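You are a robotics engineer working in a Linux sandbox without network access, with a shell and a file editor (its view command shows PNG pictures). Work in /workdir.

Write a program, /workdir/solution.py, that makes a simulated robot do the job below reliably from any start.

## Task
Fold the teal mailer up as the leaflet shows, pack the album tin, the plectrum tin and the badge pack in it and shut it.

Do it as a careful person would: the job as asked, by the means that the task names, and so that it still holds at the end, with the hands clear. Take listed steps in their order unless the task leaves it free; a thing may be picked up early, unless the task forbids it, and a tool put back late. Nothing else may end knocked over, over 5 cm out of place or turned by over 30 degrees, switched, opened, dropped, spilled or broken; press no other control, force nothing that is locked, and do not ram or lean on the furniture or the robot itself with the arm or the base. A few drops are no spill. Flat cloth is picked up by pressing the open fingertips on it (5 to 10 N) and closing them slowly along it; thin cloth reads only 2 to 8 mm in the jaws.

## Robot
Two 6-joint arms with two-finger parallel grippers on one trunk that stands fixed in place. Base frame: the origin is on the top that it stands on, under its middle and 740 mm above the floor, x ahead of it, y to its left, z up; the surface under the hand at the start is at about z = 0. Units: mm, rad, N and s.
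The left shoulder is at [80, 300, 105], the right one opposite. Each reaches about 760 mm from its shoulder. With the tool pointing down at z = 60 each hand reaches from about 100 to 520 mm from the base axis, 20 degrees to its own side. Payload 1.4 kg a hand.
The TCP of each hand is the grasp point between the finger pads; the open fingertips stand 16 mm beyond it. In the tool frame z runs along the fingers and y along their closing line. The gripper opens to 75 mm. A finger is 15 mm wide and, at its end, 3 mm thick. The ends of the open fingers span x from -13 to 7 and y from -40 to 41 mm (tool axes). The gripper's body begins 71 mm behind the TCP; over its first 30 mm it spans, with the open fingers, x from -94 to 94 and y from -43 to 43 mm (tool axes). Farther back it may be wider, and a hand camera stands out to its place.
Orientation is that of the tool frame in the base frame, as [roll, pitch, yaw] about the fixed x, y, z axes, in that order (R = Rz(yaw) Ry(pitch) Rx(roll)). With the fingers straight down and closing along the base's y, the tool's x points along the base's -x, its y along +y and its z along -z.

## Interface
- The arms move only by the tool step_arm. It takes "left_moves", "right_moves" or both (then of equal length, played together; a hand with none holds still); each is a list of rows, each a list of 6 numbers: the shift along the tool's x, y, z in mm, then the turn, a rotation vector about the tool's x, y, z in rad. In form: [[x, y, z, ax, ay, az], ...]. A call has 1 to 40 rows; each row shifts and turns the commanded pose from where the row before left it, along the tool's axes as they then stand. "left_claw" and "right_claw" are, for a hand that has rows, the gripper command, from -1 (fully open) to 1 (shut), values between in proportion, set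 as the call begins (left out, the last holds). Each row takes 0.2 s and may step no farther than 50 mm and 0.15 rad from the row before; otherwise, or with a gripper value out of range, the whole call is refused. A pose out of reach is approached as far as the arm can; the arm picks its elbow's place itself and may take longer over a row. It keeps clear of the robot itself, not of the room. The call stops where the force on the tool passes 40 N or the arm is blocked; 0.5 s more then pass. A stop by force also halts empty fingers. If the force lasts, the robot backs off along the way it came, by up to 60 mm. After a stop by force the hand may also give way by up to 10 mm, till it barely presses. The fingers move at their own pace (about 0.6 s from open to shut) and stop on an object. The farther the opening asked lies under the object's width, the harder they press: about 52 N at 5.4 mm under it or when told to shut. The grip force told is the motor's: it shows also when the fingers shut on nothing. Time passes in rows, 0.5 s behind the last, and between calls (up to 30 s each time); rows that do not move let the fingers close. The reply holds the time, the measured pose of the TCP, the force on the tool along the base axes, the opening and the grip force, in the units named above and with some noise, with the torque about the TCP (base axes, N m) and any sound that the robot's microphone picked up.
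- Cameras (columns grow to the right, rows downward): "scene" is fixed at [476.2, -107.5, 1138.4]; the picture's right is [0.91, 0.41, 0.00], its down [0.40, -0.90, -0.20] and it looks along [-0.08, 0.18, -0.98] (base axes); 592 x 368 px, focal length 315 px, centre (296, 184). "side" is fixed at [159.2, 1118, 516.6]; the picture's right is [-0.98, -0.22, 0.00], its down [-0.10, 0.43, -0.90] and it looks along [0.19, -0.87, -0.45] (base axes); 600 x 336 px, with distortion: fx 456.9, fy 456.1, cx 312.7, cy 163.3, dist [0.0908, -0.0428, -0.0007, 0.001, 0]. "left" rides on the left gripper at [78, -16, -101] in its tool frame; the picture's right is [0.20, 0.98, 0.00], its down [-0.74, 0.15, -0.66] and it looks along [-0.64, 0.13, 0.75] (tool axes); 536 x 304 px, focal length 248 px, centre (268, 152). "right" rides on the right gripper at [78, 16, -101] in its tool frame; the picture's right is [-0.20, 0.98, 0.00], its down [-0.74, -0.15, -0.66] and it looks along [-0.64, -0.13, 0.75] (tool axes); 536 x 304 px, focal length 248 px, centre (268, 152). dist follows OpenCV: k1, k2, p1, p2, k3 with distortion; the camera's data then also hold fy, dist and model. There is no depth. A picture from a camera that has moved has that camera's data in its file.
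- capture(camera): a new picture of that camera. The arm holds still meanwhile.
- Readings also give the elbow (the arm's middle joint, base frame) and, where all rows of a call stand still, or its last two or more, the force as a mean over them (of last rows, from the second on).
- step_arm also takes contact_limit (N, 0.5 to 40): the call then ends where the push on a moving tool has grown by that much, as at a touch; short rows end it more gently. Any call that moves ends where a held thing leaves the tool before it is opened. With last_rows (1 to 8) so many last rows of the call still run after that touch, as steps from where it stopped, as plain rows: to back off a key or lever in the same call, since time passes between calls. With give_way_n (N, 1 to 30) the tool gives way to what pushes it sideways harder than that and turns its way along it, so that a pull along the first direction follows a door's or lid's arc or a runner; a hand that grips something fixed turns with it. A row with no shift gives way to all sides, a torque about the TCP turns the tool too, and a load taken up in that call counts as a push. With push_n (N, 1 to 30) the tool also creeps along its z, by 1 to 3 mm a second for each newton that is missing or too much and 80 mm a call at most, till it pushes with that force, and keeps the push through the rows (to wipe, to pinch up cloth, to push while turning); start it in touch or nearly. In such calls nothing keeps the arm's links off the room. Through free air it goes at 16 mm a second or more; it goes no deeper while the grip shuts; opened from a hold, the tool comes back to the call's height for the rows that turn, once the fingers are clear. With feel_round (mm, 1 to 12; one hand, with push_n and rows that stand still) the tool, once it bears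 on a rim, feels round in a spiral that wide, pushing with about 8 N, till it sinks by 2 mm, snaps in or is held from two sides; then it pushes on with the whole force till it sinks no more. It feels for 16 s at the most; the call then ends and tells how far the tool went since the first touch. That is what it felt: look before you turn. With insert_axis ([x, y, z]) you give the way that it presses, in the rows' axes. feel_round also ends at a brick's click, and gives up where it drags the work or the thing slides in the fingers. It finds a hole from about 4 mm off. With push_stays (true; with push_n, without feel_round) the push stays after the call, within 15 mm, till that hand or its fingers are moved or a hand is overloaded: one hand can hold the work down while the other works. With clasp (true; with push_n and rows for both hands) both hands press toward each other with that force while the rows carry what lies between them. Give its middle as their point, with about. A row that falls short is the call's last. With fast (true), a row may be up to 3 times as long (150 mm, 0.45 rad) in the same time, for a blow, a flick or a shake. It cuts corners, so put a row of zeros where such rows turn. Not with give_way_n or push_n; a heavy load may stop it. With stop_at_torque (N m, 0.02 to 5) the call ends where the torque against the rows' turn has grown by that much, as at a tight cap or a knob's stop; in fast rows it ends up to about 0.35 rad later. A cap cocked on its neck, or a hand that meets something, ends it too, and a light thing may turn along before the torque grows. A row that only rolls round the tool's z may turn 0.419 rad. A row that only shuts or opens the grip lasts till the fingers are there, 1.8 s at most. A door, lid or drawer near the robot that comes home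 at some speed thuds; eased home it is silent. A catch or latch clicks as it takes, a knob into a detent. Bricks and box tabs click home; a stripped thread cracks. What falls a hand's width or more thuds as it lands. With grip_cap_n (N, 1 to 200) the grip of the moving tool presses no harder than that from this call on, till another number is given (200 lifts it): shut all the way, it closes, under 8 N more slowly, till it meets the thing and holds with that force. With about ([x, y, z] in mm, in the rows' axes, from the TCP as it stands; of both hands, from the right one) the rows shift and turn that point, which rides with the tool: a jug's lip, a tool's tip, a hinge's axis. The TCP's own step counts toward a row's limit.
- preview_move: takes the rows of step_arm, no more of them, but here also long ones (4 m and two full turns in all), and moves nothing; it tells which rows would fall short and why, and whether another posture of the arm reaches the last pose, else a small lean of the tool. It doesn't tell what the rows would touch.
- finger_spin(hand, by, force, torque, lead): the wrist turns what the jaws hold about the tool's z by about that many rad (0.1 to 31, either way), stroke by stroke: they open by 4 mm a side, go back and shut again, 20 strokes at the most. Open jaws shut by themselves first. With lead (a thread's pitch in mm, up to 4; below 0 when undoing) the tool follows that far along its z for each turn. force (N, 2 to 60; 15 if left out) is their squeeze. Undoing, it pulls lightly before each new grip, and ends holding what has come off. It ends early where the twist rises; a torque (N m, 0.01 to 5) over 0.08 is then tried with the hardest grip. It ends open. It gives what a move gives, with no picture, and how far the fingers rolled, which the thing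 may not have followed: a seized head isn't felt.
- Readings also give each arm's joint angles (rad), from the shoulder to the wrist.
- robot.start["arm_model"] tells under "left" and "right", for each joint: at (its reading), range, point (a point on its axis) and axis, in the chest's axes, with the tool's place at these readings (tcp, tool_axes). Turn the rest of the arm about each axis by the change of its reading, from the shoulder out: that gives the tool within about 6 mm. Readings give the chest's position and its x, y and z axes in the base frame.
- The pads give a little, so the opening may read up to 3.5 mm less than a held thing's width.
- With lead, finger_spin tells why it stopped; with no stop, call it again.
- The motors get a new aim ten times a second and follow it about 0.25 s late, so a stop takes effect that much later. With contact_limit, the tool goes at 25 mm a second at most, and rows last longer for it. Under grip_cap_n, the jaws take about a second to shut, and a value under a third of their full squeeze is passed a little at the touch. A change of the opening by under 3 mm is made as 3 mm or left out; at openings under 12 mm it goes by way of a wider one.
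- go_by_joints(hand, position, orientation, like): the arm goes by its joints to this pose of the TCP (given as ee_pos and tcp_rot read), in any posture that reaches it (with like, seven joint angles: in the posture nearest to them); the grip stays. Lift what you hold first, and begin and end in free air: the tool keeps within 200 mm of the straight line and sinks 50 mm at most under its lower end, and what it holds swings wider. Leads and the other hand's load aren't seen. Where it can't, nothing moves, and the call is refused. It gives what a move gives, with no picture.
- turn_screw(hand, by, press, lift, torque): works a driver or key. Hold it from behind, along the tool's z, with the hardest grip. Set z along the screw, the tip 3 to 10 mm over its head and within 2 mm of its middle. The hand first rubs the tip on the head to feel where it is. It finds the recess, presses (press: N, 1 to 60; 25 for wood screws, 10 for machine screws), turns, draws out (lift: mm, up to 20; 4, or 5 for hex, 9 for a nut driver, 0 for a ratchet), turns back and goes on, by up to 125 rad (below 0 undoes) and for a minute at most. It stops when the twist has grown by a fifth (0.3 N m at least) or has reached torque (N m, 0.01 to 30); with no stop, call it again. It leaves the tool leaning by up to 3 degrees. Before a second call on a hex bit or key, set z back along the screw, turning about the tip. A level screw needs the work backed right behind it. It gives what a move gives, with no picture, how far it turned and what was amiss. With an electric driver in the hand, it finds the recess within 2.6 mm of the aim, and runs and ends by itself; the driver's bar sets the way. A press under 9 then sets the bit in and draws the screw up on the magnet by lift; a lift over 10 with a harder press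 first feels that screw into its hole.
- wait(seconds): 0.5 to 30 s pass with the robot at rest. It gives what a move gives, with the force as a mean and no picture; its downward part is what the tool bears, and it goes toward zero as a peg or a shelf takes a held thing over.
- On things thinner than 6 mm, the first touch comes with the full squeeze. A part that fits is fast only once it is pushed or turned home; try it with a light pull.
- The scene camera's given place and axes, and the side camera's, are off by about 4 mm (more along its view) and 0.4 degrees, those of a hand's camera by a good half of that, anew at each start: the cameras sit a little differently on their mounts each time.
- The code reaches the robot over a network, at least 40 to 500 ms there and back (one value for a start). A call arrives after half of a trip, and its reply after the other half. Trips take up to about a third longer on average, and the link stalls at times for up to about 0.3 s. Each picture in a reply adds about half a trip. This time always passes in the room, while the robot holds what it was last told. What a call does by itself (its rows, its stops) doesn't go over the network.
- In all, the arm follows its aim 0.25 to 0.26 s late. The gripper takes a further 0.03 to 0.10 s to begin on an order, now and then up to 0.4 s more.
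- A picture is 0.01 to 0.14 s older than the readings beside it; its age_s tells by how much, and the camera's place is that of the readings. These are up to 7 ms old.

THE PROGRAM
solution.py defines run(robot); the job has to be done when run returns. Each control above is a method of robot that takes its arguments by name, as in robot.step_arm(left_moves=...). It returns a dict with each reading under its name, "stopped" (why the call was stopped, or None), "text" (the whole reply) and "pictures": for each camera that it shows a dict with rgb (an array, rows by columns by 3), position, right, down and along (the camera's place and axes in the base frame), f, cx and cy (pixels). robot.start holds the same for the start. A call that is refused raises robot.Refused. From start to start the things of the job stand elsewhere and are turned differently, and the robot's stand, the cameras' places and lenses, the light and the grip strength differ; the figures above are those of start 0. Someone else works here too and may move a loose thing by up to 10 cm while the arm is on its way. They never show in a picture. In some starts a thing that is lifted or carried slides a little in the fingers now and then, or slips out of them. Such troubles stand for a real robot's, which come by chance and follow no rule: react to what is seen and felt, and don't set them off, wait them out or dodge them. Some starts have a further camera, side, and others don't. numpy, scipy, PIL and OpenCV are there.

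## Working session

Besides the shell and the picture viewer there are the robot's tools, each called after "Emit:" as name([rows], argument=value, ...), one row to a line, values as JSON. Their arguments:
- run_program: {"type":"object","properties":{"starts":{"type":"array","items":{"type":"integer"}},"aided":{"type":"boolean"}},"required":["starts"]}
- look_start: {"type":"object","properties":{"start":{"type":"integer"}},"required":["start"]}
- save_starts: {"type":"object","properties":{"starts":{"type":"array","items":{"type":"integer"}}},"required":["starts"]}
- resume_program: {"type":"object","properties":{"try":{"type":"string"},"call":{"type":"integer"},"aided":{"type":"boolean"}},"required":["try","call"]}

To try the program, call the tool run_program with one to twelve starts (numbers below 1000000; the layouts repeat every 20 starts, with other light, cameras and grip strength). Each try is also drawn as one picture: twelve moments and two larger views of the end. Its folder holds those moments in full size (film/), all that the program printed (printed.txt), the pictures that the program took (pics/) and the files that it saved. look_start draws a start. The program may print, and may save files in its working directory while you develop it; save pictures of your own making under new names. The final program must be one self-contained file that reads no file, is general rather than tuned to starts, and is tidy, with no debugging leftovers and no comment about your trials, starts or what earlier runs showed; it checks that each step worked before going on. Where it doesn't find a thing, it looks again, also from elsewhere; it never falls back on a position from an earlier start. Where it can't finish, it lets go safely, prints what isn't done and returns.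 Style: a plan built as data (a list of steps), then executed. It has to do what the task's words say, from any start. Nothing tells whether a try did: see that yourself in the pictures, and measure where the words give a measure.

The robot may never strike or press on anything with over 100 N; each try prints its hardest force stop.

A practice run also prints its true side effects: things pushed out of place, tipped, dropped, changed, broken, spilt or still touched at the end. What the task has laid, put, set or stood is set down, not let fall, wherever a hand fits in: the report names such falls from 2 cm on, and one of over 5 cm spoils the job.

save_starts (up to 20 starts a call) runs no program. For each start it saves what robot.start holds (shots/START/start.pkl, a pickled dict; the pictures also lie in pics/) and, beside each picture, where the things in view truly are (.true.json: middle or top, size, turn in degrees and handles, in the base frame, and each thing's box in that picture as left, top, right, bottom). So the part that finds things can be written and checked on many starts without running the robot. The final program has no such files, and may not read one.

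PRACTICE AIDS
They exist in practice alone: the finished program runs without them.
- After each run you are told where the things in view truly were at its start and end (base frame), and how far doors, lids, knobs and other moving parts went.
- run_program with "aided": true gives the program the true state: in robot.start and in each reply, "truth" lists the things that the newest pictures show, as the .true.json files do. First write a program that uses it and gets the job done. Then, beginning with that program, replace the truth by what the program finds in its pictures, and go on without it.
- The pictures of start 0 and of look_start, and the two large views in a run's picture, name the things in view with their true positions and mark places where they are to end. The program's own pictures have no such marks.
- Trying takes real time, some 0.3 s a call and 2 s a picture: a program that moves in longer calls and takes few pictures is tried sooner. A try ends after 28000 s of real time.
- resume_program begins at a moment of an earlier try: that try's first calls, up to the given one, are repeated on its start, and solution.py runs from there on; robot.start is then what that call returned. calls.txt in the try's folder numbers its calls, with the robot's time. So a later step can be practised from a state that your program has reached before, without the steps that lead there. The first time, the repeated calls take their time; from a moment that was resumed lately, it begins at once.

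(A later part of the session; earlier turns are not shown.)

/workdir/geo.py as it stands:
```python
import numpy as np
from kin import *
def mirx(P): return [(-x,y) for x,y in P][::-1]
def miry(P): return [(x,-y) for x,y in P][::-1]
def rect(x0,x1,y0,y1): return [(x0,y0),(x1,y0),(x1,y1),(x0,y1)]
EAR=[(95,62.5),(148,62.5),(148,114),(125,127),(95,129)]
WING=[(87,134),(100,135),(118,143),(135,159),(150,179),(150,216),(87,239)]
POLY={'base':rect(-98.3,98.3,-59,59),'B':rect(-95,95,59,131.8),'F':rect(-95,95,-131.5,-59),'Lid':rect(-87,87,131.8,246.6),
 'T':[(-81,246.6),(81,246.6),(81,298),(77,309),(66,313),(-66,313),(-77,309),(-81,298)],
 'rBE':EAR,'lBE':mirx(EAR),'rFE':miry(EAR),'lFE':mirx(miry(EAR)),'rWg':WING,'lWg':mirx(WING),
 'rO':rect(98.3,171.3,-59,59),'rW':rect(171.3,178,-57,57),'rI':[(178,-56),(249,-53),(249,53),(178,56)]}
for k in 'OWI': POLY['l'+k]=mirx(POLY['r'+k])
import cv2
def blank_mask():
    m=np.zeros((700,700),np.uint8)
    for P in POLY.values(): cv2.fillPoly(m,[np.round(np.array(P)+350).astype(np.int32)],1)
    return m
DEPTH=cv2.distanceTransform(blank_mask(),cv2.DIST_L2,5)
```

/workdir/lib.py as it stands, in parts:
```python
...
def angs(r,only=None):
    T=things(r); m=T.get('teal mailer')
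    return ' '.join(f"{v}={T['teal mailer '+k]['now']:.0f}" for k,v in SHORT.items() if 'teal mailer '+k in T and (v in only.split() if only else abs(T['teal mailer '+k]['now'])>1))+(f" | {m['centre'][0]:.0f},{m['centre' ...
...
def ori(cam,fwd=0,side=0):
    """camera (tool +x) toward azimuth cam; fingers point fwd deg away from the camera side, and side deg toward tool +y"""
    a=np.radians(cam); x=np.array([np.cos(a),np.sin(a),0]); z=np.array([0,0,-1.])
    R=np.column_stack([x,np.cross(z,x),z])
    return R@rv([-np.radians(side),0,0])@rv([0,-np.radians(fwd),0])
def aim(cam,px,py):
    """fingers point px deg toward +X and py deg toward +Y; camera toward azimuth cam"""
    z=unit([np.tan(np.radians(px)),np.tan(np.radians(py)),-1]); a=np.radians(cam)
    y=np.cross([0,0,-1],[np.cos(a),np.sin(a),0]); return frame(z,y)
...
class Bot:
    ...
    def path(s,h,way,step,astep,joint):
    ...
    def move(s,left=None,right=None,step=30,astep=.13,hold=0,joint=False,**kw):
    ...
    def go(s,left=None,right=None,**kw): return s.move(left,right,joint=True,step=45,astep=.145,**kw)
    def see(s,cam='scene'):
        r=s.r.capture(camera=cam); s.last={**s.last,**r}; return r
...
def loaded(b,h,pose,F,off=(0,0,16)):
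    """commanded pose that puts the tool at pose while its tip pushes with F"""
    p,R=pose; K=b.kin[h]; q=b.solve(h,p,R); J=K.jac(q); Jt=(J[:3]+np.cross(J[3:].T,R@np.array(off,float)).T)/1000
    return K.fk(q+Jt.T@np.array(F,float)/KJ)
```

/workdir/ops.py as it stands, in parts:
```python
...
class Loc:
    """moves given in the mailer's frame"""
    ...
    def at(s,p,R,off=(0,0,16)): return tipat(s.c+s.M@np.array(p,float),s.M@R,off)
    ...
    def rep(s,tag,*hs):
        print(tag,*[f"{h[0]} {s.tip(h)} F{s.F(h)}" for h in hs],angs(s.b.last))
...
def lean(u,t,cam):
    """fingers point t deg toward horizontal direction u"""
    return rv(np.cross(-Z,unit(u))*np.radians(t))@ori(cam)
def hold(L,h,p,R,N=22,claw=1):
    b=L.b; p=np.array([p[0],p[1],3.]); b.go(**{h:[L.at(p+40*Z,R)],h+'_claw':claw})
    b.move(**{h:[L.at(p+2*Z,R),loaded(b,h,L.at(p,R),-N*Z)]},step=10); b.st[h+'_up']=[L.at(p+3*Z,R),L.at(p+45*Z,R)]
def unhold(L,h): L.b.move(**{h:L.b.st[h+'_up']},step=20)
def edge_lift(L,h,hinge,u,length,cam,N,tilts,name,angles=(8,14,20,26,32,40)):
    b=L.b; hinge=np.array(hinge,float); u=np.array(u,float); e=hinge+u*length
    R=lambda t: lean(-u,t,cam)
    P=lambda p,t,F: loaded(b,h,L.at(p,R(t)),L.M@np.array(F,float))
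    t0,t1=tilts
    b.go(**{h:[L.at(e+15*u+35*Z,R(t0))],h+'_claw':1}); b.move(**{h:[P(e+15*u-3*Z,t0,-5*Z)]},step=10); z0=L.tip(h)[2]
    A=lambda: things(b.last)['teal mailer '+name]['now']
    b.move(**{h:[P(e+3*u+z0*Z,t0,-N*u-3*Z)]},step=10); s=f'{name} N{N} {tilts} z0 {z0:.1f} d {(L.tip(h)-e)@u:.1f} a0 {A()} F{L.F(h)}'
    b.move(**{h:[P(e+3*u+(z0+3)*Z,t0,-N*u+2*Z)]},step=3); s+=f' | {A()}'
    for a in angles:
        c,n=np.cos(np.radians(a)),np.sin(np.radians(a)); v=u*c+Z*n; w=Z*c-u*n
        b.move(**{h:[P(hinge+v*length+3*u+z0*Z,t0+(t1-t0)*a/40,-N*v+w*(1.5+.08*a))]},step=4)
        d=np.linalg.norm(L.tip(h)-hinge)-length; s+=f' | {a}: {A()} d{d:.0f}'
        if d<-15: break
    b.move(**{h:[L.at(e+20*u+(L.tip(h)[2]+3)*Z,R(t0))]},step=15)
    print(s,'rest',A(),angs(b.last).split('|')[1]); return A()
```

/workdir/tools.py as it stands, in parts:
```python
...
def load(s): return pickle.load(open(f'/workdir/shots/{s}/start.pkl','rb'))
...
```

Emit:
resume_program(try="015_start0", call=51, aided=true)

```text
start 0: the program crashed; ended at 125 s after 33 calls; force stops 1, the hardest at 40 N; side effects: mo box is still touched; picture: runs/022_start0/film.png
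truly, at the start (base frame, mm): teal mailer middle [213.0, 84.0, 2.0], turned -88.0 degrees; album tin middle [390.0, -226.0, 8.0], turned -145.0 degrees; teal mailer inside top [217.0, 84.0, 3.0], turned -88.0 degrees; plectrum tin middle [542.0, -287.0, 8.0], turned -101.0 degrees; badge pack middle [487.0, -135.0, 8.0], turned 1.0 degrees; teal mailer left lid wing middle [398.0, 205.0, 2.0], turned to 0.0 degrees (shut 90.0, open 0.0); teal mailer left back ear middle [302.0, 209.0, 2.0], turned to 0.0 degrees (shut 90.0, open 0.0); teal mailer left inner wall middle [205.0, 298.0, 2.0], turned to 0.0 degrees (shut 90.0, open 0.0); teal mailer left wall top middle [206.0, 259.0, 2.0], turned to 0.0 degrees (shut 90.0, open 0.0); teal mailer lid middle [402.0, 91.0, 2.0], turned to -0.0 degrees (shut 90.0, open 0.0); teal mailer left outer wall middle [208.0, 219.0, 2.0], turned to -0.0 degrees (shut 90.0, open 0.0); teal mailer tuck flap middle [492.0, 94.0, 2.0], turned to -0.0 degrees (shut 90.0, open 0.0); teal mailer back wall middle [308.0, 87.0, 2.0], turned to -0.0 degrees (shut 90.0, open 0.0); teal mailer right inner wall middle [220.0, -130.0, 2.0], turned to 0.0 degrees (shut 90.0, open 0.0); teal mailer right lid wing middle [406.0, -23.0, 2.0], turned to 0.0 degrees (shut 90.0, open 0.0); teal mailer right wall top middle [219.0, -91.0, 2.0], turned to 0.0 degrees (shut 90.0, open 0.0)
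truly, at the end (base frame, mm): teal mailer middle [342.0, -87.0, 2.0], turned -4.0 degrees; album tin middle [231.0, -420.0, 8.0], turned -180.0 degrees; teal mailer inside top [342.0, -83.0, 3.0], turned -4.0 degrees; plectrum tin middle [437.0, -417.0, 8.0], turned -177.0 degrees; badge pack middle [333.0, -421.0, 8.0], turned 0.0 degrees; teal mailer front wall middle [336.0, -182.0, 2.0], turned to 0.0 degrees (shut 90.0, open 0.0); teal mailer left front ear middle [215.0, -173.0, 2.0], turned to 0.2 degrees (shut 90.0, open 0.0); teal mailer left outer wall middle [207.0, -78.0, 2.0], turned to 0.3 degrees (shut 90.0, open 0.0); teal mailer back wall middle [348.0, 9.0, 2.0], turned to 0.0 degrees (shut 90.0, open 0.0); teal mailer left back ear middle [227.0, 15.0, 2.0], turned to 0.2 degrees (shut 90.0, open 0.0); teal mailer left wall top middle [167.0, -76.0, 2.0], turned to -0.0 degrees (shut 90.0, open 0.0); teal mailer right front ear middle [457.0, -188.0, 2.0], turned to 0.3 degrees (shut 90.0, open 0.0); teal mailer right outer wall middle [477.0, -95.0, 2.0], turned to 0.1 degrees (shut 90.0, open 0.0); teal mailer left inner wall middle [128.0, -73.0, 2.0], turned to -0.0 degrees (shut 90.0, open 0.0); teal mailer right back ear middle [469.0, 0.0, 2.0], turned to 0.3 degrees (shut 90.0, open 0.0); teal mailer lid middle [354.0, 102.0, 2.0], turned to -0.1 degrees (shut 90.0, open 0.0)
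truly, parts that move: teal mailer left lid wing turns from 90 (shut) to 0 (open) degrees: 0 at the start, 0 to 0.2 on the way, 0.2 at the end; teal mailer left back ear turns from 90 (shut) to 0 (open) degrees: 0 at the start, 0 to 0.2 on the way, 0.2 at the end; teal mailer left inner wall turns from 90 (shut) to 0 (open) degrees: 0 at the start, 0 to 0 on the way, -0 at the end; teal mailer left wall top turns from 90 (shut) to 0 (open) degrees: 0 at the start, 0 to 0 on the way, -0 at the end; teal mailer lid turns from 90 (shut) to 0 (open) degrees: -0 at the start, -0.1 to -0 on the way, -0.1 at the end; teal mailer left outer wall turns from 90 (shut) to 0 (open) degrees: -0 at the start, -0 to 0.3 on the way, 0.3 at the end; teal mailer tuck flap turns from 90 (shut) to 0 (open) degrees: -0 at the start, -0 to 34.4 on the way, 12.4 at the end; teal mailer back wall turns from 90 (shut) to 0 (open) degrees: -0 at the start, -0 to -0 on the way, 0 at the end
hold r [ -3.  189.1  -2.1] F[ 2.  -0.5 24.6]  | 341,-92,2 -3 t0
tuck flap N13 (3, 3) z0 -1.6 d -5.5 a0 -0.0 F[-0.3 12.1  4.8] | 1.4 | 8: 3.2 d-6 | 14: 6.7 d-6 | 20: 9.6 d-6 | 26: 15.1 d-6 | 32: 17.5 d-7 | 40: 23.4 d-7 rest 5.3  341,-93,2 -3 t0
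tuck flap N13 (3, 3) z0 -1.5 d -6.1 a0 4.7 F[-6.3 13.8  2.1] | 6.8 | 8: 8.5 d-7 | 14: 12.7 d-7 | 20: 17.6 d-7 | 26: 22.8 d-8 | 32: 27.0 d-8 | 40: 34.4 d-8 rest 12.4  341,-93,2 -3 t0
hold l [-46.  -18.9   1.3] F[ 0.5  0.5 23.4]  | 341,-93,2 -3 t0
NOTE 125.4 ['stops so far: 1, the hardest at 40 N', 'stopped in row 7 (left hand): the force on the tool passed its limit at 40 N (the readings are from after the stop); the commanded pose is now the measured one']
Traceback (most recent call last):
  File "solution.py", line 12, in run
    if edge_lift(L,'right',(-40,-59,0),(0,-1,0),72.5,180,13,(3,-8),'front wall')>8: break
       ~~~~~~~~~^^^^^^^^^^^^^^^^^^^^^^^^^^^^^^^^^^^^^^^^^^^^^^^^^^^^^^^^^^^^^^^^
  File "/workdir/ops.py", line 95, in edge_lift
    b.move(**{h:[P(e+3*u+z0*Z,t0,-N*u-3*Z)]},step=10); s=f'{name} N{N} {tilts} z0 {z0:.1f} d {(L.tip(h)-e)@u:.1f} a0 {A()} F{L.F(h)}'
    ~~~~~~^^^^^^^^^^^^^^^^^^^^^^^^^^^^^^^^^^^^^^^^^^^
  File "/workdir/lib.py", line 91, in move
    s.save(); raise RuntimeError('stopped %s'%s.last['stopped'])
              ^^^^^^^^^^^^^^^^^^^^^^^^^^^^^^^^^^^^^^^^^^^^^^^^^^
RuntimeError: stopped stopped in row 7 (left hand): the force on the tool passed its limit at 40 N (the readings are from after the stop); the commanded pose is now the measured one
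```

```bash
cd /workdir; ls runs/022_start0/film; python - <<'E'
import sys; sys.path.insert(0,'/workdir')
from lib import *
f=open('runs/022_start0/data.pkl','rb'); rows=[]
while True:
    try: rows+=pickle.load(f)
    except EOFError: break
for h,cmd,meas,q,F,T in rows[-6:]: print(h,cmd[0],meas[0],np.degrees(q),F,T)
E
```

```text
00_75s.png
01_75s.png
02_75s.png
03_82s.png
04_87s.png
05_92s.png
06_98s.png
07_103s.png
08_109s.png
09_114s.png
10_121s.png
11_125s.png
right [ 293.2 -239.7   76. ] [ 296.  -237.5   75.6] [ 12.    3.9 111.8  63.9  89.7  14.9] [0.0, 1.0, -0.1] [0.06, -0.05, -0.03]
left [ 300.1 -108.4   57.1] [ 296.5 -103.1   59.5] [49.9 33.4 80.6 45.3 71.8 40.2] [-5.9, 4.1, -0.2] [0.07, 0.02, -0.06]
left [274.4 -29.4 -73.6] [ 294.7 -102.4   15.6] [50.  36.8 85.3 38.7 71.7 40. ] [0.5, 0.5, 23.4] [-0.09, 0.04, -0.1]
right [ 293.3 -238.    51. ] [ 292.8 -238.8   54.5] [ 10.7   3.9 116.8  58.4  87.7  13.9] [1.1, 1.6, 2.0] [-0.04, 0.05, -0.05]
right [ 293.  -239.8    6.8] [ 294.  -238.7   14.8] [ 10.7   7.6 122.5  49.2  87.7  13.9] [0.2, 0.7, 5.4] [-0.1, 0.01, -0.06]
right [ 307.6 -173.6   22.2] [ 292.8 -228.3   15.6] [ 12.6   7.8 122.1  49.4  87.2  14.9] [1.2, 0.2, -0.5] [-0.04, 0.02, 0.01]
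```

View /workdir/runs/022_start0/film.png

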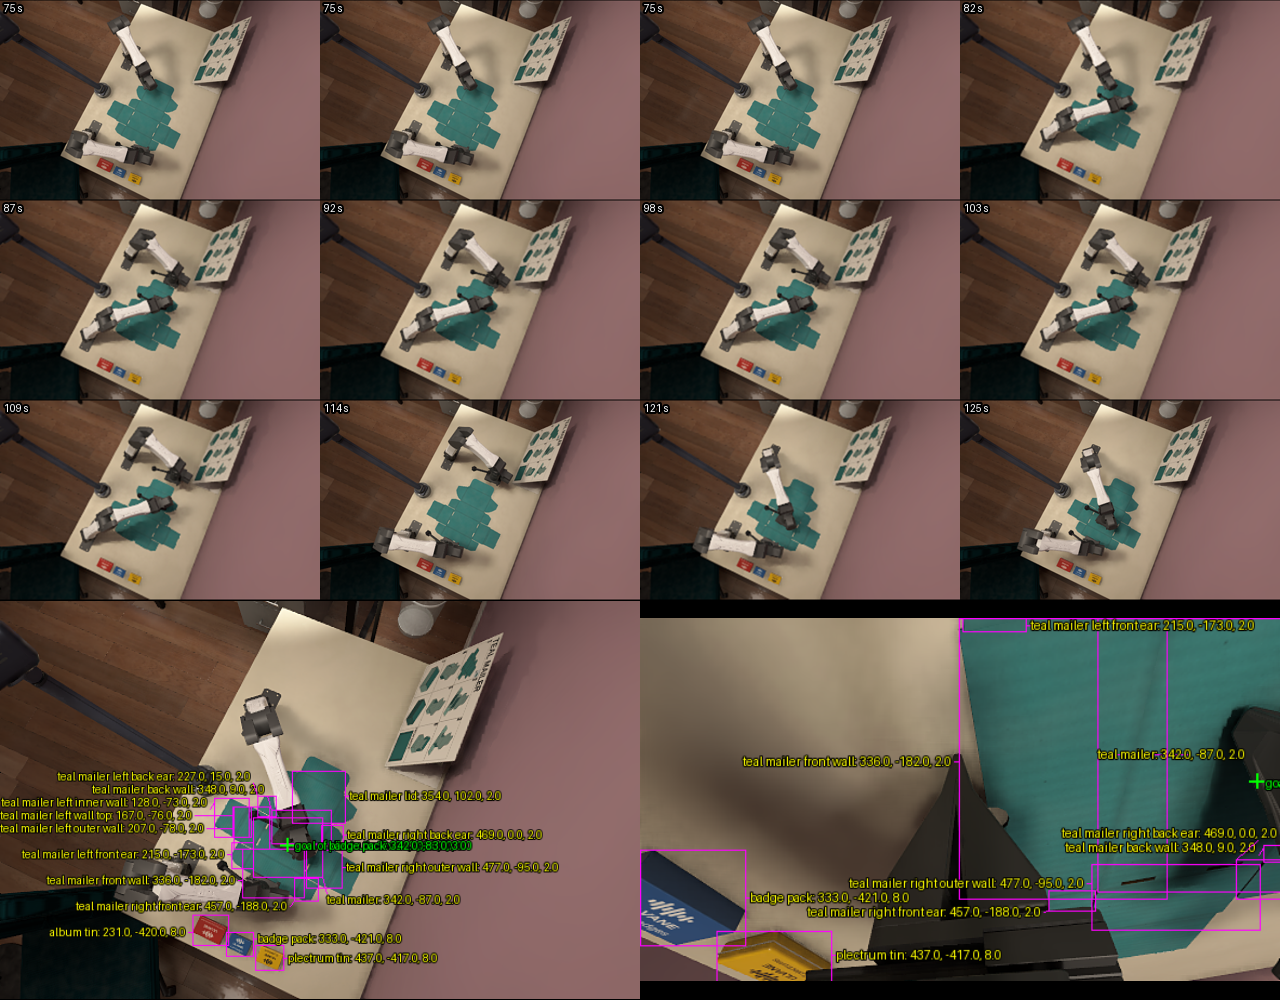

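```bash
cd /workdir; sed -n 70,80p runs/022_start0/calls.txt; cat > solution.py <<'E'
import sys
sys.path.insert(0,'/workdir')
from ops import *
def run(robot):
    b=Bot(robot,'022'); L=Loc(b); at=L.at
    hold(L,'right',(-150,-10),aim(-100,6,12),16,0)
    RP=lean([0,-1,0],52,180)
    b.go(left=[at((0,345,30),RP)]); b.move(left=[at((0,330,6),RP)]); L.rep('in','left')
    for p in [(0,290,7),(0,260,22),(0,210,34),(0,160,36),(0,105,32)]:
        b.move(left=[at(p,RP)],step=12); L.rep(p,'left')
    for a in (50,70,90,110,130,145,160):
        t=np.radians(a); b.move(left=[at((0,59+52*np.cos(t)+4*np.sin(t),1.5+52*np.sin(t)-4*np.cos(t)),RP)],step=12); L.rep(a,'left')
        if a in(90,160): b.see('side')
    b.move(left=[at((0,60,60),RP),at((0,160,80),RP)],step=15); L.rep('rest','left')
    b.see('side'); print(angs(b.see()))
E
```

```text
70 102.4 s step_arm
71 103.5 s step_arm
72 104.4 s step_arm
73 105.4 s step_arm
74 106.4 s step_arm
75 107.3 s step_arm
76 109.1 s step_arm
77 111.7 s step_arm
78 114.2 s step_arm
79 114.3 s capture
80 116.9 s step_arm
```

Emit:
resume_program(try="022_start0", call=77, aided=true)

```text
start 0: the program ran to its end; ended at 137 s after 22 calls; force stops 0; side effects: mo box left side is still touched; mo box left roll is still touched; mo box left inner is still touched; mo box flap is still touched; picture: runs/023_start0/film.png
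truly, at the start (base frame, mm): teal mailer middle [213.0, 84.0, 2.0], turned -88.0 degrees; album tin middle [390.0, -226.0, 8.0], turned -145.0 degrees; teal mailer inside top [217.0, 84.0, 3.0], turned -88.0 degrees; plectrum tin middle [542.0, -287.0, 8.0], turned -101.0 degrees; badge pack middle [487.0, -135.0, 8.0], turned 1.0 degrees; teal mailer left lid wing middle [398.0, 205.0, 2.0], turned to 0.0 degrees (shut 90.0, open 0.0); teal mailer left back ear middle [302.0, 209.0, 2.0], turned to 0.0 degrees (shut 90.0, open 0.0); teal mailer left inner wall middle [205.0, 298.0, 2.0], turned to 0.0 degrees (shut 90.0, open 0.0); teal mailer left wall top middle [206.0, 259.0, 2.0], turned to 0.0 degrees (shut 90.0, open 0.0); teal mailer lid middle [402.0, 91.0, 2.0], turned to -0.0 degrees (shut 90.0, open 0.0); teal mailer left outer wall middle [208.0, 219.0, 2.0], turned to -0.0 degrees (shut 90.0, open 0.0); teal mailer tuck flap middle [492.0, 94.0, 2.0], turned to -0.0 degrees (shut 90.0, open 0.0); teal mailer back wall middle [308.0, 87.0, 2.0], turned to -0.0 degrees (shut 90.0, open 0.0); teal mailer right inner wall middle [220.0, -130.0, 2.0], turned to 0.0 degrees (shut 90.0, open 0.0); teal mailer right lid wing middle [406.0, -23.0, 2.0], turned to 0.0 degrees (shut 90.0, open 0.0); teal mailer right wall top middle [219.0, -91.0, 2.0], turned to 0.0 degrees (shut 90.0, open 0.0)
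truly, at the end (base frame, mm): teal mailer middle [307.0, -192.0, 2.0], turned -29.0 degrees; album tin middle [231.0, -420.0, 8.0], turned -180.0 degrees; teal mailer inside top [309.0, -189.0, 3.0], turned -29.0 degrees; plectrum tin middle [437.0, -417.0, 8.0], turned -177.0 degrees; badge pack middle [333.0, -421.0, 8.0], turned 0.0 degrees; teal mailer left wall top middle [154.0, -107.0, 1.0], turned to 0.0 degrees (shut 90.0, open 0.0); teal mailer left outer wall middle [189.0, -126.0, 2.0], turned to -0.0 degrees (shut 90.0, open 0.0); teal mailer left inner wall middle [120.0, -88.0, 2.0], turned to 0.1 degrees (shut 90.0, open 0.0); teal mailer tuck flap middle [432.0, 32.0, 79.0], turned to 18.9 degrees (shut 90.0, open 0.0); teal mailer left lid wing middle [296.0, 23.0, 28.0], turned to 0.2 degrees (shut 90.0, open 0.0); teal mailer left front ear middle [155.0, -215.0, 2.0], turned to 1.3 degrees (shut 90.0, open 0.0); teal mailer left back ear middle [247.0, -51.0, 2.0], turned to 1.2 degrees (shut 90.0, open 0.0); teal mailer lid middle [396.0, -32.0, 28.0], turned to 27.1 degrees (shut 90.0, open 0.0); teal mailer front wall middle [261.0, -275.0, 2.0], turned to 0.1 degrees (shut 90.0, open 0.0); teal mailer back wall middle [354.0, -109.0, 2.0], turned to 0.3 degrees (shut 90.0, open 0.0); teal mailer right lid wing middle [496.0, -88.0, 28.0], turned to 0.2 degrees (shut 90.0, open 0.0)
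truly, parts that move: teal mailer left lid wing turns from 90 (shut) to 0 (open) degrees: 0 at the start, 0 to 0.2 on the way, 0.2 at the end; teal mailer left back ear turns from 90 (shut) to 0 (open) degrees: 0 at the start, 0 to 6.3 on the way, 1.2 at the end; teal mailer left inner wall turns from 90 (shut) to 0 (open) degrees: 0 at the start, 0 to 0.9 on the way, 0.1 at the end; teal mailer left wall top turns from 90 (shut) to 0 (open) degrees: 0 at the start, -0.8 to 0.4 on the way, 0 at the end; teal mailer lid turns from 90 (shut) to 0 (open) degrees: -0 at the start, -0 to 57.5 on the way, 27.1 at the end; teal mailer left outer wall turns from 90 (shut) to 0 (open) degrees: -0 at the start, -0 to 6.3 on the way, -0 at the end; teal mailer tuck flap turns from 90 (shut) to 0 (open) degrees: -0 at the start, -0 to 42.6 on the way, 18.9 at the end; teal mailer back wall turns from 90 (shut) to 0 (open) degrees: -0 at the start, -0.3 to 12.6 on the way, 0.3 at the end
in l [  1.4 331.8  11.2] F[2.4 2.7 0.2] T=12 | 341,-93,2 -3 t0
(0, 290, 7) l [  1.9 296.3   3. ] F[ 3.4  4.2 -0.9] Lid=1 T=16 | 341,-97,2 -4 t0
(0, 260, 22) l [  0.7 266.7  17.6] F[ 4.2  3.8 -1.1] B=5 Lid=6 T=19 | 341,-102,2 -6 t0
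(0, 210, 34) l [ 11.5 220.5  32.8] F[7.9 6.4 0.6] B=5 Lid=12 T=38 | 339,-111,2 -8 t0
(0, 160, 36) l [ 19.4 174.3  37.4] F[6.9 7.7 1.9] B=6 Lid=15 T=39 lBE=2 lFE=2 lO=2 | 328,-139,6 -15 t3
(0, 105, 32) l [ 39.1 129.   41.5] F[ 4.  13.4  5.9] Lid=23 T=43 lBE=6 lFE=6 lO=6 | 313,-173,12 -23 t6
50 l [ 41.7 120.1  46.7] F[ 6.9 12.   4.3] Lid=26 T=41 lBE=6 lFE=6 lO=6 | 311,-178,12 -25 t6
70 l [10.  81.1 52.9] F[-2.2  2.6  0.3] B=12 Lid=35 T=28 lBE=1 lFE=1 | 311,-179,2 -25 t0
90 l [ 3.9 68.4 56.3] F[-1.   3.9  0.3] B=13 Lid=41 T=24 lBE=1 lFE=1 | 311,-179,2 -25 t0
110 l [ 2.  54.9 52.3] F[-4.   5.7  0.7] B=12 Lid=47 T=22 lBE=1 lFE=1 | 311,-180,2 -25 t0
130 l [ 4.9 42.3 43.6] F[-2.1  7.7  2.3] B=12 Lid=52 T=20 lBE=1 lFE=1 | 310,-183,2 -26 t0
145 l [10.2 34.9 37.7] F[-0.5  7.1  3.2] B=6 Lid=58 T=20 lBE=1 lFE=1 | 309,-188,2 -28 t0
160 l [ 8.7 22.6 23.9] F[-2.   6.4  1.1] B=8 Lid=56 T=19 lBE=1 lFE=1 | 307,-192,2 -29 t0
rest l [ -2.4 159.   72.7] F[ 0.4 -0.2 -3. ] Lid=27 T=19 lBE=1 lFE=1 | 307,-192,2 -29 t0
Lid=27 T=19 lBE=1 lFE=1 | 307,-192,2 -29 t0
```

```bash
cd /workdir; for r in 007 010 011 012; do echo == $r; cut -c1-210 runs/${r}_*/printed.txt | head -32; done
```

```text
== 007
25 tip [263.4   1.   -0.9] tilt 24.5 F [-0.4 -0.6  4.7] [-0.0, -0.0, -0.0]
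25 tip [250.9  -1.6   0.1] tilt 23.5 F [-1.  -1.9  2. ] [-0.0, -0.0, -0.0]
25 tip [249.8  -1.6  -0.3] tilt 20.1 F [ -0.3 -10.    8.2] [-0.0, -0.0, -0.0]
25 tip [249.8  -1.6  -0.1] tilt 20.1 F [-1.5 -9.5  4.9] [0.0, -0.0, -0.0]
25 tip [249.9  -1.6  -0. ] tilt 20.1 F [-1.9 -8.7  1.5] [0.0, -0.0, -0.0]
25 tip [250.   -1.6   0.9] tilt 20.0 F [-2.3 -7.6 -0.5] [0.3, -0.0, -0.0]
25 tip [250.1  -1.8   2.7] tilt 19.6 F [-1.4 -7.1 -0.7] [1.0, -0.0, 0.0]
25 tip [250.3  -2.5   4.7] tilt 19.5 F [-0.6 -5.7 -1.7] [1.3, 0.5, 0.3]
25 tip [249.8  -2.5   8.2] tilt 19.4 F [-0.6 -5.9 -4. ] [1.7, 1.4, 1.2]
25 tip [237.4  -4.4  16.9] tilt 22.7 F [ 1.2 -1.4 -3. ] [0.2, 1.0, 1.1]
25 tip [231.1   1.2  24.5] tilt 24.0 F [ 0.9 -0.9 -1.6] [0.2, 1.0, 1.1]
released [0.2, 1.0, 1.1]
12 tip [260.2   1.3  -0.1] tilt 12.6 F [ 0.  -0.4  2.4] [0.2, 1.0, 1.1]
12 tip [259.4   1.3  -0.1] tilt 9.3 F [-0.5 -5.4  5. ] [0.2, 1.0, 1.1]
12 tip [249.8  -2.1   0.2] tilt 5.5 F [-0.3 -9.4  4.3] [0.2, 1.0, 1.1]
12 tip [249.8  -2.1   0.3] tilt 5.5 F [-1.5 -9.7  1.1] [0.2, 1.0, 1.1]
12 tip [249.8  -2.    2. ] tilt 5.4 F [-1.4 -8.8 -0.7] [0.6, 1.0, 1.1]
12 tip [249.7  -2.2   3.6] tilt 5.3 F [ 0.6 -8.  -0.8] [1.3, 1.0, 1.1]
12 tip [249.9  -2.1   5.2] tilt 5.2 F [-0.1 -7.7 -1.2] [1.8, 1.0, 1.1]
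12 tip [249.6  -2.2   7.5] tilt 5.1 F [ 0.1 -7.5 -2.1] [2.3, 1.6, 1.4]
12 tip [249.6  -2.2  11.4] tilt 4.9 F [ 0.9 -7.4 -2. ] [2.4, 3.1, 2.9]
12 tip [248.9  -2.   15.1] tilt 4.8 F [ 1.2 -7.2 -0.9] [2.5, 4.4, 4.2]
12 tip [247.6  -2.   23.1] tilt 5.1 F [ 2.  -4.9 -1.7] [3.5, 6.6, 6.3]
released [0.2, 0.2, 0.2]
0 tip [260.1   0.5   0.5] tilt 0.6 F [0.2 0.1 3.8] [0.1, 0.2, 0.2]
0 tip [258.4   0.2   4. ] tilt -1.9 F [-0.2 -7.4  6.3] [-0.0, -0.2, 0.2]
0 tip [236.8  -2.1   6.8] tilt -3.4 F [-0.6 -5.8  4.9] [-0.0, 0.3, 0.2]
0 tip [236.8  -2.1   7. ] tilt -3.4 F [-0.7 -5.8  2.9] [-0.0, 0.3, 0.2]
0 tip [226.1  -2.8   5.2] tilt -1.4 F [-1.4 -2.6 -1.4] [-0.0, 0.1, 0.1]
0 tip [224.   -0.7   6.7] tilt -1.1 F [-0.9 -2.1 -0.7] [-0.0, 0.1, 0.1]
0 tip [223.1   0.8   8.3] tilt -0.9 F [-2.2 -0.8 -2.9] [-0.0, 0.1, 0.1]
0 tip [221.    2.6  10.7] tilt -0.7 F [-1.  -1.4 -0.1] [-0.0, 0.1, 0.1]
== 010
 left t 4.7 p [407.3 164.5  19.8] err [ 1.9  0.8 34.3] aerr [ 0.  -1.   0.8] F [-0.2 -0.1 20.4] w 0.0
 tip [165.4 199.8   3.1] tilt 14.9 F [ 0.1 -0.3  1.2] [-0.0, 0.0, -0.0] [213.0, 84.0] -88.0
 tip [150.2 197.6   0. ] tilt 11.3 F [ 8.5 -4.1 -0.5] [-0.0, 0.0, -0.0] [213.0, 84.0] -88.0
 tip [150.  197.5   4.2] tilt 11.0 F [ 7.  -4.1 -0.8] [3.3, 0.0, -0.0] [213.0, 84.0] -88.0
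 tip [130.8 195.9  14.7] tilt 13.7 F [ 0.   0.  -0.1] [1.0, 0.0, -0.0] [213.0, 84.0] -88.0
 tip [127.5 200.2  23.3] tilt 14.1 F [ 1.5 -2.1 -1.2] [1.0, 0.0, -0.0] [213.0, 84.0] -88.0
 tip [121.6 199.4  35.3] tilt 14.3 F [ 2.7 -3.9 -2.3] [1.0, 0.0, -0.0] [213.0, 84.0] -88.0
 tip [113.2 200.6  48. ] tilt 14.7 F [ 5.1 -9.9 -2.7] [1.0, 0.0, -0.0] [213.0, 84.0] -88.0
 tip [103.1 200.8  51.2] tilt 14.8 F [ 3.5 -5.2 -0.3] [1.0, 0.0, -0.0] [213.0, 84.0] -88.0
 tip [161.7 197.2   2.6] tilt 12.3 F [-1.2  1.2  1.1] [1.0, 0.0, -0.0] [213.0, 84.0] -88.0
 tip [148.7 197.6   0.9] tilt 8.6 F [ 7.8 -4.4  0.3] [0.3, 0.0, -0.0] [213.0, 84.0] -88.0
 tip [148.7 197.6   8. ] tilt 8.4 F [ 6.9 -4.8 -1.3] [6.6, 0.0, -0.0] [213.0, 84.0] -88.0
 tip [137.6 195.4  17.2] tilt 9.9 F [ 1.9 -4.4 -1.7] [-0.0, 0.0, -0.0] [213.0, 84.0] -88.0
 tip [129.3 200.6  26.6] tilt 11.0 F [ 1.5 -1.4 -0.7] [-0.0, 0.0, -0.0] [213.0, 84.0] -88.0
 tip [122.7 201.1  39.5] tilt 11.4 F [ 3.9 -5.  -1.4] [-0.0, 0.0, -0.0] [213.0, 84.0] -88.0
 tip [114.1 201.7  48.1] tilt 11.6 F [ 0.9  0.1 -0.1] [-0.0, 0.0, -0.0] [213.0, 84.0] -88.0
 tip [103.3 201.8  51.7] tilt 11.7 F [ 3.5 -4.8 -1.5] [-0.0, 0.0, -0.0] [213.0, 84.0] -88.0
== 011
 left t 4.7 p [406.4 164.9  19.7] err [ 1.   1.2 38.2] aerr [-0.3 -1.5  0.7] F [ 0.   0.9 21.7] w 0.0
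-1 10 122 0 [159,1.3 t10 F[-0.1  3.5] -0.0] [149,2.7 t6 F[ 9.4 -1.9] 0.6] [149,5.5 t6 F[ 7.6 -2.1] 2.5] [148,9.5 t6 F[ 7.7 -2.4] 6.4] 11.0 -0.0 -0.0 -0.0 rel -0.0
-1 8 135 0 [159,1.5 t9 F[-0.   4.6] -0.0] [150,3.5 t6 F[ 6.7 -1.3] 1.4] [150,7.4 t6 F[ 4.8 -2. ] 4.6] [143,13.7 t7 F[ 2.8 -1.8] 0.5] 0.5 0.5 0.5 0.5 rel 0.5
-1 13 110 0 [158,1.1 t12 F[-4.1  6.5] 0.5] [148,2.2 t7 F[11.3 -0.9] 0.5] [148,6.5 t6 F[10.4 -1.6] 4.2] [148,10.9 t6 F[10.  -3.1] 8.2] 11.3 17.5 25.8 7.4 rel 7.4
1 5 122 0 [156,-0.0 t6 F[0.6 2.5] 6.2] [151,2.0 t1 F[ 8.6 -0.2] 6.9] [151,5.3 t1 F[ 7.8 -1. ] 9.5] [150,9.9 t1 F[ 8.8 -1.6] 13.8] 18.5 23.1 30.3 37.5 rel 14.4
1 0 122 0 [156,0.4 t1 F[-1.1  3.3] 10.5] [152,3.4 t-4 F[8.7 0.7] 12.0] [151,10.2 t-4 F[ 8.5 -1.4] 18.4] [149,14.6 t-4 F[ 8.8 -0.3] 22.6] 27.2 32.4 37.0 45.6 rel 19.1
1 9 122 0 [159,-0.1 t9 F[-0.6  4. ] 9.9] [150,2.4 t5 F[9.1 1. ] 11.5] [149,7.0 t5 F[ 7.9 -1.2] 15.6] [148,11.8 t5 F[7.3 1. ] 19.9] 22.4 26.6 36.4 43.7 rel 17.3
1 5 122 1 [159,2.7 t5 F[-2.6  5.7] 12.0] [158,5.3 t-1 F[9.6 0.9] 12.7] [156,11.8 t-0 F[9.2 1. ] 18.8] [155,14.4 t-0 F[8.3 0.1] 21.0] 25.8 30.4 39.4 47.4 rel 20.3
1 -3 122 1 [159,2.2 t-2 F[-3.4  6.4] 7.0] [157,6.3 t-8 F[10.4  0.2] 8.8] [155,14.3 t-8 F[5.3 1.7] 15.9] [155,17.1 t-8 F[11.3 -0.9] 18.8] 20.9 26.0 37.9 44.0 rel 16.8
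== 012
 left t 4.7 p [406.5 163.7  19.6] err [ 1.1  0.  38.1] aerr [-0.1 -1.4  0.7] F [-0.7  0.2 22.1] w 0.0
1 6 112 0 [160,0.3 t6 F[-0.1  2.8] -0.0] [150,1.1 t0 F[10.1  2. ] -0.1] [150,1.6 t-0 F[10.1 -0.5] -0.0] [150,6.8 t-0 F[10.5 -1. ] 4.7] [150,9.9 t-0 F[ 9.3 -1. ] 7.3] 11.3 17.3 4.9 4.9 4.9 rel 4.9
1 10 112 0 [157,-0.4 t10 F[-0.  4.] 4.9] [150,0.4 t4 F[9.9 3.7] 4.7] [150,0.9 t4 F[ 9.9 -0.7] 4.8] [150,5.7 t4 F[12.2  0.1] 9.1] [149,10.5 t4 F[11.1 -0.9] 13.4] 17.2 21.8 30.1 36.5 55.3 rel 24.4
80 50 [104,48.7 t19 F[ 4.1 -1.7] 73.3] [134,19.6 t18 F[-3.   0.1] 42.1] 42.0
90 25 [95,28.7 t19 F[ 4.1 -0.9] 80.0] [110,11.4 t19 F[-0.9  1.4] 67.7] 67.5
100 50 [86,51.3 t19 F[ 4.  -1.9] 93.3] [132,19.3 t19 F[-2.2  0.1] 47.6] 47.6
115 50 [73,49.7 t20 F[ 4.5 -1.1] 107.2] [128,22.3 t19 F[-2.5  0.3] 54.9] 54.9
130 50 [63,45.1 t20 F[ 4.1 -0.5] 119.9] [131,17.3 t19 F[-2.2  0.3] 63.3] 63.3
145 50 [52,36.3 t20 F[4.4 0.9] 135.8] [129,21.1 t19 F[-2.2  0.3] 72.3] 72.3
160 50 [46,29.9 t20 F[1.4 2. ] 146.6] [131,17.6 t19 F[-1.8 -0.1] 80.7] 80.7
80.7 80.7 80.7
B=-0 Lid=0 T=0 lBE=1 lO=0 lWg=1 rBE=-0 rI=-0 rO=-0 rW=-0 rWg=81 | [214.0, 84.0, 2.0] -88.0 t0
```

```bash
cd /workdir
cat >> ops.py <<'E'
def cs(a): return np.cos(np.radians(a)),np.sin(np.radians(a))
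def arcp(hinge,u,r,a,back=4):
    c,n=cs(a); v=u*c+Z*n; w=Z*c-u*n
    return np.array(hinge,float)+1.5*Z+v*r-w*back,w
E
cat > solution.py <<'E'
import sys
sys.path.insert(0,'/workdir')
from ops import *
def run(robot):
    b=Bot(robot,'022'); L=Loc(b); at=L.at
    b.go(right=[L.at((-40,-170,60),ori(180))])
    hold(L,'left',(-25,-5),lean([0,-1,0],28,170),16); L.rep('hold','left')
    for i in range(3):
        if edge_lift(L,'right',(-25,-59,0),(0,-1,0),72.5,180,13,(3,3),'front wall',(14,30,45))>8: break
    u=np.array([0,-1.,0]); hg=(-25,-59,0); R=lean(-u,45,180); h='right'
    b.go(right=[at((-25,-150,25),R)]); b.move(right=[at((-25,-145,4),R),at((-25,-119,5),R)],step=10); L.rep('under',h)
    for aa in ((25,40,55),(70,85),(100,110,120)):
        b.move(right=[loaded(b,h,at(arcp(hg,u,60,a)[0],R),L.M@arcp(hg,u,60,a)[1]*3.5) for a in aa],step=12); L.rep(aa,h)
    b.move(left=[b.st['left_up'][0],at((-25,60,70),lean([0,-1,0],28,170))]); L.rep('free',h)
    for a in (130,140,150,160):
        b.move(right=[loaded(b,h,at(arcp(hg,u,60,a)[0],R),-Z*4/abs(cs(a)[0]))],step=8); L.rep(a,h)
    b.move(right=[at((-25,-30,45),R),at((-25,-70,70),R),at((-25,-120,100),R)],step=15); L.rep('rest',h)
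    L=Loc(b); at=L.at
    RH=lean([0,1,0],22,-170); b.move(right=[at((0,-100,110),RH),at((0,-20,100),RH)])
    hold(L,'right',(0,5),RH,15); L.rep('hold','right')
    u=-u; hg=(0,59,0); R=lean(-u,50,180); h='left'
    b.go(left=[at((0,200,80),R),at((0,335,40),R)]); b.move(left=[at((0,330,5),R),at((0,298,6),R)],step=10); L.rep('under',h)
    for aa in ([(8,238),(16,236),(25,233)],[(35,230),(45,226),(55,222)],[(65,215),(75,205),(85,190)],[(90,150),(92,100),(95,62)],[(105,60),(118,60)]):
        b.move(left=[loaded(b,h,at(arcp(hg,u,r,a)[0],R),L.M@arcp(hg,u,r,a)[1]*240/r) for a,r in aa],step=20); L.rep(aa[-1],h)
    b.see('side')
    b.move(right=[b.st['right_up'][0],at((0,-25,85),RH),at((0,-200,110),RH)],step=20); L.rep('free',h)
    for a in (130,140,150,160):
        b.move(left=[loaded(b,h,at(arcp(hg,u,60,a)[0],R),-Z*4/abs(cs(a)[0]))],step=8); L.rep(a,h)
    b.see('side')
    b.move(left=[at((0,30,45),R),at((0,70,70),R),at((0,150,90),R)],step=15); L.rep('rest',h)
    b.see('side'); print(angs(b.see()))
E
```

```text
(no output)
```

Emit:
resume_program(try="022_start0", call=77, aided=true)

```text
start 0: the program crashed; ended at 173 s after 40 calls; force stops 0; side effects: none; picture: runs/024_start0/film.png
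truly, at the start (base frame, mm): teal mailer middle [213.0, 84.0, 2.0], turned -88.0 degrees; album tin middle [390.0, -226.0, 8.0], turned -145.0 degrees; teal mailer inside top [217.0, 84.0, 3.0], turned -88.0 degrees; plectrum tin middle [542.0, -287.0, 8.0], turned -101.0 degrees; badge pack middle [487.0, -135.0, 8.0], turned 1.0 degrees; teal mailer left lid wing middle [398.0, 205.0, 2.0], turned to 0.0 degrees (shut 90.0, open 0.0); teal mailer left back ear middle [302.0, 209.0, 2.0], turned to 0.0 degrees (shut 90.0, open 0.0); teal mailer left inner wall middle [205.0, 298.0, 2.0], turned to 0.0 degrees (shut 90.0, open 0.0); teal mailer left wall top middle [206.0, 259.0, 2.0], turned to 0.0 degrees (shut 90.0, open 0.0); teal mailer lid middle [402.0, 91.0, 2.0], turned to -0.0 degrees (shut 90.0, open 0.0); teal mailer left outer wall middle [208.0, 219.0, 2.0], turned to -0.0 degrees (shut 90.0, open 0.0); teal mailer tuck flap middle [492.0, 94.0, 2.0], turned to -0.0 degrees (shut 90.0, open 0.0); teal mailer back wall middle [308.0, 87.0, 2.0], turned to -0.0 degrees (shut 90.0, open 0.0); teal mailer right inner wall middle [220.0, -130.0, 2.0], turned to 0.0 degrees (shut 90.0, open 0.0); teal mailer right lid wing middle [406.0, -23.0, 2.0], turned to 0.0 degrees (shut 90.0, open 0.0); teal mailer right wall top middle [219.0, -91.0, 2.0], turned to 0.0 degrees (shut 90.0, open 0.0)
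truly, at the end (base frame, mm): teal mailer middle [350.0, -20.0, 2.0], turned -6.0 degrees; album tin middle [231.0, -420.0, 8.0], turned -180.0 degrees; teal mailer inside top [350.0, -16.0, 3.0], turned -6.0 degrees; plectrum tin middle [437.0, -417.0, 8.0], turned -177.0 degrees; badge pack middle [333.0, -421.0, 8.0], turned 0.0 degrees; teal mailer front wall middle [341.0, -101.0, 30.0], turned to 51.4 degrees (shut 90.0, open 0.0); teal mailer back wall middle [361.0, 75.0, 2.0], turned to 0.0 degrees (shut 90.0, open 0.0); teal mailer left outer wall middle [216.0, -5.0, 2.0], turned to 0.0 degrees (shut 90.0, open 0.0); teal mailer left front ear middle [220.0, -87.0, 29.0], turned to 0.2 degrees (shut 90.0, open 0.0); teal mailer left back ear middle [240.0, 87.0, 2.0], turned to 0.2 degrees (shut 90.0, open 0.0); teal mailer right front ear middle [462.0, -114.0, 29.0], turned to 0.3 degrees (shut 90.0, open 0.0); teal mailer left wall top middle [176.0, -1.0, 2.0], turned to -0.0 degrees (shut 90.0, open 0.0); teal mailer right outer wall middle [484.0, -35.0, 2.0], turned to 0.0 degrees (shut 90.0, open 0.0); teal mailer right back ear middle [481.0, 60.0, 2.0], turned to 0.3 degrees (shut 90.0, open 0.0); teal mailer lid middle [371.0, 168.0, 2.0], turned to -0.0 degrees (shut 90.0, open 0.0); teal mailer left inner wall middle [137.0, 4.0, 2.0], turned to 0.0 degrees (shut 90.0, open 0.0)
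truly, parts that move: teal mailer left lid wing turns from 90 (shut) to 0 (open) degrees: 0 at the start, 0 to 0.2 on the way, 0.2 at the end; teal mailer left back ear turns from 90 (shut) to 0 (open) degrees: 0 at the start, 0 to 0.2 on the way, 0.2 at the end; teal mailer left inner wall turns from 90 (shut) to 0 (open) degrees: 0 at the start, 0 to 0 on the way, 0 at the end; teal mailer left wall top turns from 90 (shut) to 0 (open) degrees: 0 at the start, 0 to 0 on the way, -0 at the end; teal mailer lid turns from 90 (shut) to 0 (open) degrees: -0 at the start, -0.1 to -0 on the way, -0 at the end; teal mailer left outer wall turns from 90 (shut) to 0 (open) degrees: -0 at the start, -0 to 0.3 on the way, 0 at the end; teal mailer tuck flap turns from 90 (shut) to 0 (open) degrees: -0 at the start, -0 to 12.4 on the way, 12.4 at the end; teal mailer back wall turns from 90 (shut) to 0 (open) degrees: -0 at the start, -0 to 0.1 on the way, 0 at the end
hold l [-27.6  -0.1   4.2] F[-3.   1.2 16.1]  | 341,-93,2 -3 t0
front wall N13 (3, 3) z0 -1.3 d -8.6 a0 0.1 F[ -3.1 -12.8   0.5] | 1.8 | 14: 8.1 d-9 | 30: 0.9 d-34 rest 0.9  342,-83,2 -4 t0
front wall N13 (3, 3) z0 -1.3 d -9.2 a0 0.1 F[ -5.2 -12.3   0.9] | 3.4 | 14: 8.9 d-9 | 30: 1.3 d-35 rest 1.3  342,-83,2 -4 t0
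front wall N13 (3, 3) z0 -1.3 d -9.8 a0 0.6 F[ -2.3 -12.4   2. ] | 3.6 | 14: 9.5 d-10 | 30: 20.9 d-10 | 45: 34.6 d-8 rest 12.0  342,-82,2 -4 t0
under r [ -27. -121.    2.] F[ 2.4 -1.3 -2.1] F=12 | 342,-82,2 -4 t0
(25, 40, 55) r [-26.5 -98.2  46.1] F[ 0.3 -6.1 -2.5] F=45 | 342,-82,2 -4 t0
(70, 85) r [-26.9 -68.5  57.4] F[ 1.5 -4.  -1.2] F=72 | 342,-82,2 -4 t0
(100, 110, 120) r [-24.5 -32.5  55.6] F[ 0.9 -5.1  1.3] F=105 | 342,-82,2 -4 t0
free r [-26.6 -29.5  54.8] F[ 1.9 -0.9  0. ] F=58 | 347,-27,2 -7 t0
130 r [-26.5 -35.6  36.5] F[-0.2 -1.2  1.4] F=53 | 347,-27,2 -7 t0
140 r [-26.6 -26.   31.8] F[ 0.3 -1.1  1.8] F=53 | 347,-27,2 -7 t0
150 r [-26.7 -18.8  25.3] F[-1.4 -0.6  2. ] F=53 | 348,-25,2 -7 t0
160 r [-27.  -13.9  16.1] F[-1.9 -1.   1.4] F=51 | 350,-20,2 -6 t0
rest r [ -27.2 -119.2   98.1] F[-1.4  1.5 -1.5] F=51 | 350,-20,2 -6 t0
NOTE 172.8 ['right hand out of reach, approached as far as the arm can: row 1 (row 1: the arm would meet the other arm; short by 4.0 mm and 0.0 rad)']
Traceback (most recent call last):
  File "solution.py", line 20, in run
    hold(L,'right',(0,5),RH,15); L.rep('hold','right')
    ~~~~^^^^^^^^^^^^^^^^^^^^^^^
  File "/workdir/ops.py", line 85, in hold
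    b=L.b; p=np.array([p[0],p[1],3.]); b.go(**{h:[L.at(p+40*Z,R)],h+'_claw':claw})
                                       ~~~~^^^^^^^^^^^^^^^^^^^^^^^^^^^^^^^^^^^^^^^
  File "/workdir/lib.py", line 93, in go
    def go(s,left=None,right=None,**kw): return s.move(left,right,joint=True,step=45,astep=.145,**kw)
                                                ~~~~~~^^^^^^^^^^^^^^^^^^^^^^^^^^^^^^^^^^^^^^^^^^^^^^^
  File "/workdir/lib.py", line 91, in move
    s.save(); raise RuntimeError('stopped %s'%s.last['stopped'])
              ^^^^^^^^^^^^^^^^^^^^^^^^^^^^^^^^^^^^^^^^^^^^^^^^^^
RuntimeError: stopped None
```

```bash
cd /workdir; sed -i 's/t0,-N\*u-3\*Z)/t0,-N*u-6*Z)/; s/t0,-N\*u+2\*Z)\]},step=3/t0,-N*u+1*Z)]},step=3/' ops.py; cat > solution.py <<'E'
import sys
sys.path.insert(0,'/workdir')
from ops import *
def run(robot):
    b=Bot(robot,'022'); L=Loc(b); at=L.at
    b.go(right=[L.at((-40,-170,60),ori(180))])
    RH=lean([0,-1,0],25,170)
    hold(L,'left',(-25,28),RH,19); L.rep('hold','left')
    for i in range(4):
        L=Loc(b)
        if edge_lift(L,'right',(-25,-59,0),(0,-1,0),72.5,180,13,(-4,-8),'front wall',(10,18,26,34,45))>8: break
    L=Loc(b); at=L.at
    u=np.array([0,-1.,0]); hg=(-25,-59,0); R=lean(-u,45,180); h='right'
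    b.go(right=[at((-25,-150,25),R)]); b.move(right=[at((-25,-145,4),R),at((-25,-119,5),R)],step=10); L.rep('under',h)
    for aa in ((25,40,55),(70,85),(100,110,120),(130,140),(150,),(160,)):
        b.move(right=[loaded(b,h,at(arcp(hg,u,58,a)[0],R),L.M@arcp(hg,u,58,a)[1]*4) for a in aa],step=12); L.rep(aa,h)
    b.move(right=[at((-25,-30,45),R),at((-25,-70,70),R),at((-25,-120,100),R)],step=15); L.rep('rest',h)
    unhold(L,'left')
    L=Loc(b); at=L.at
    R=lean(u,50,180)
    b.go(left=[at((-25,150,90),RH),at((-60,335,60),R)]); 
    RH=lean([1,0,0],25,-90); b.go(right=[at((-190,-130,100),RH),at((-190,-10,90),RH)])
    hold(L,'right',(-160,15),RH,18); L.rep('hold','right')
    u=-u; hg=(-55,59,0); h='left'
    b.move(left=[at((-55,330,5),R),at((-55,298,6),R)],step=12); L.rep('under',h)
    for aa in ([(8,238),(16,236),(25,233)],[(35,230),(45,226),(55,222)],[(65,218),(80,214),(100,210)],[(95,150),(92,100),(90,62)],[(105,60),(120,60)],[(130,60),(140,60)],[(150,60)],[(160,60)]):
        b.move(left=[loaded(b,h,at(arcp(hg,u,r,a)[0],R),L.M@arcp(hg,u,r,a)[1]*240/r) for a,r in aa],step=20); L.rep(aa[-1],h)
    b.see('side')
    b.move(left=[at((-55,30,45),R),at((-55,70,70),R),at((-55,150,90),R)],step=15); L.rep('rest',h)
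    unhold(L,'right')
    b.see('side'); print(angs(b.see()))
E
```

```text
(no output)
```

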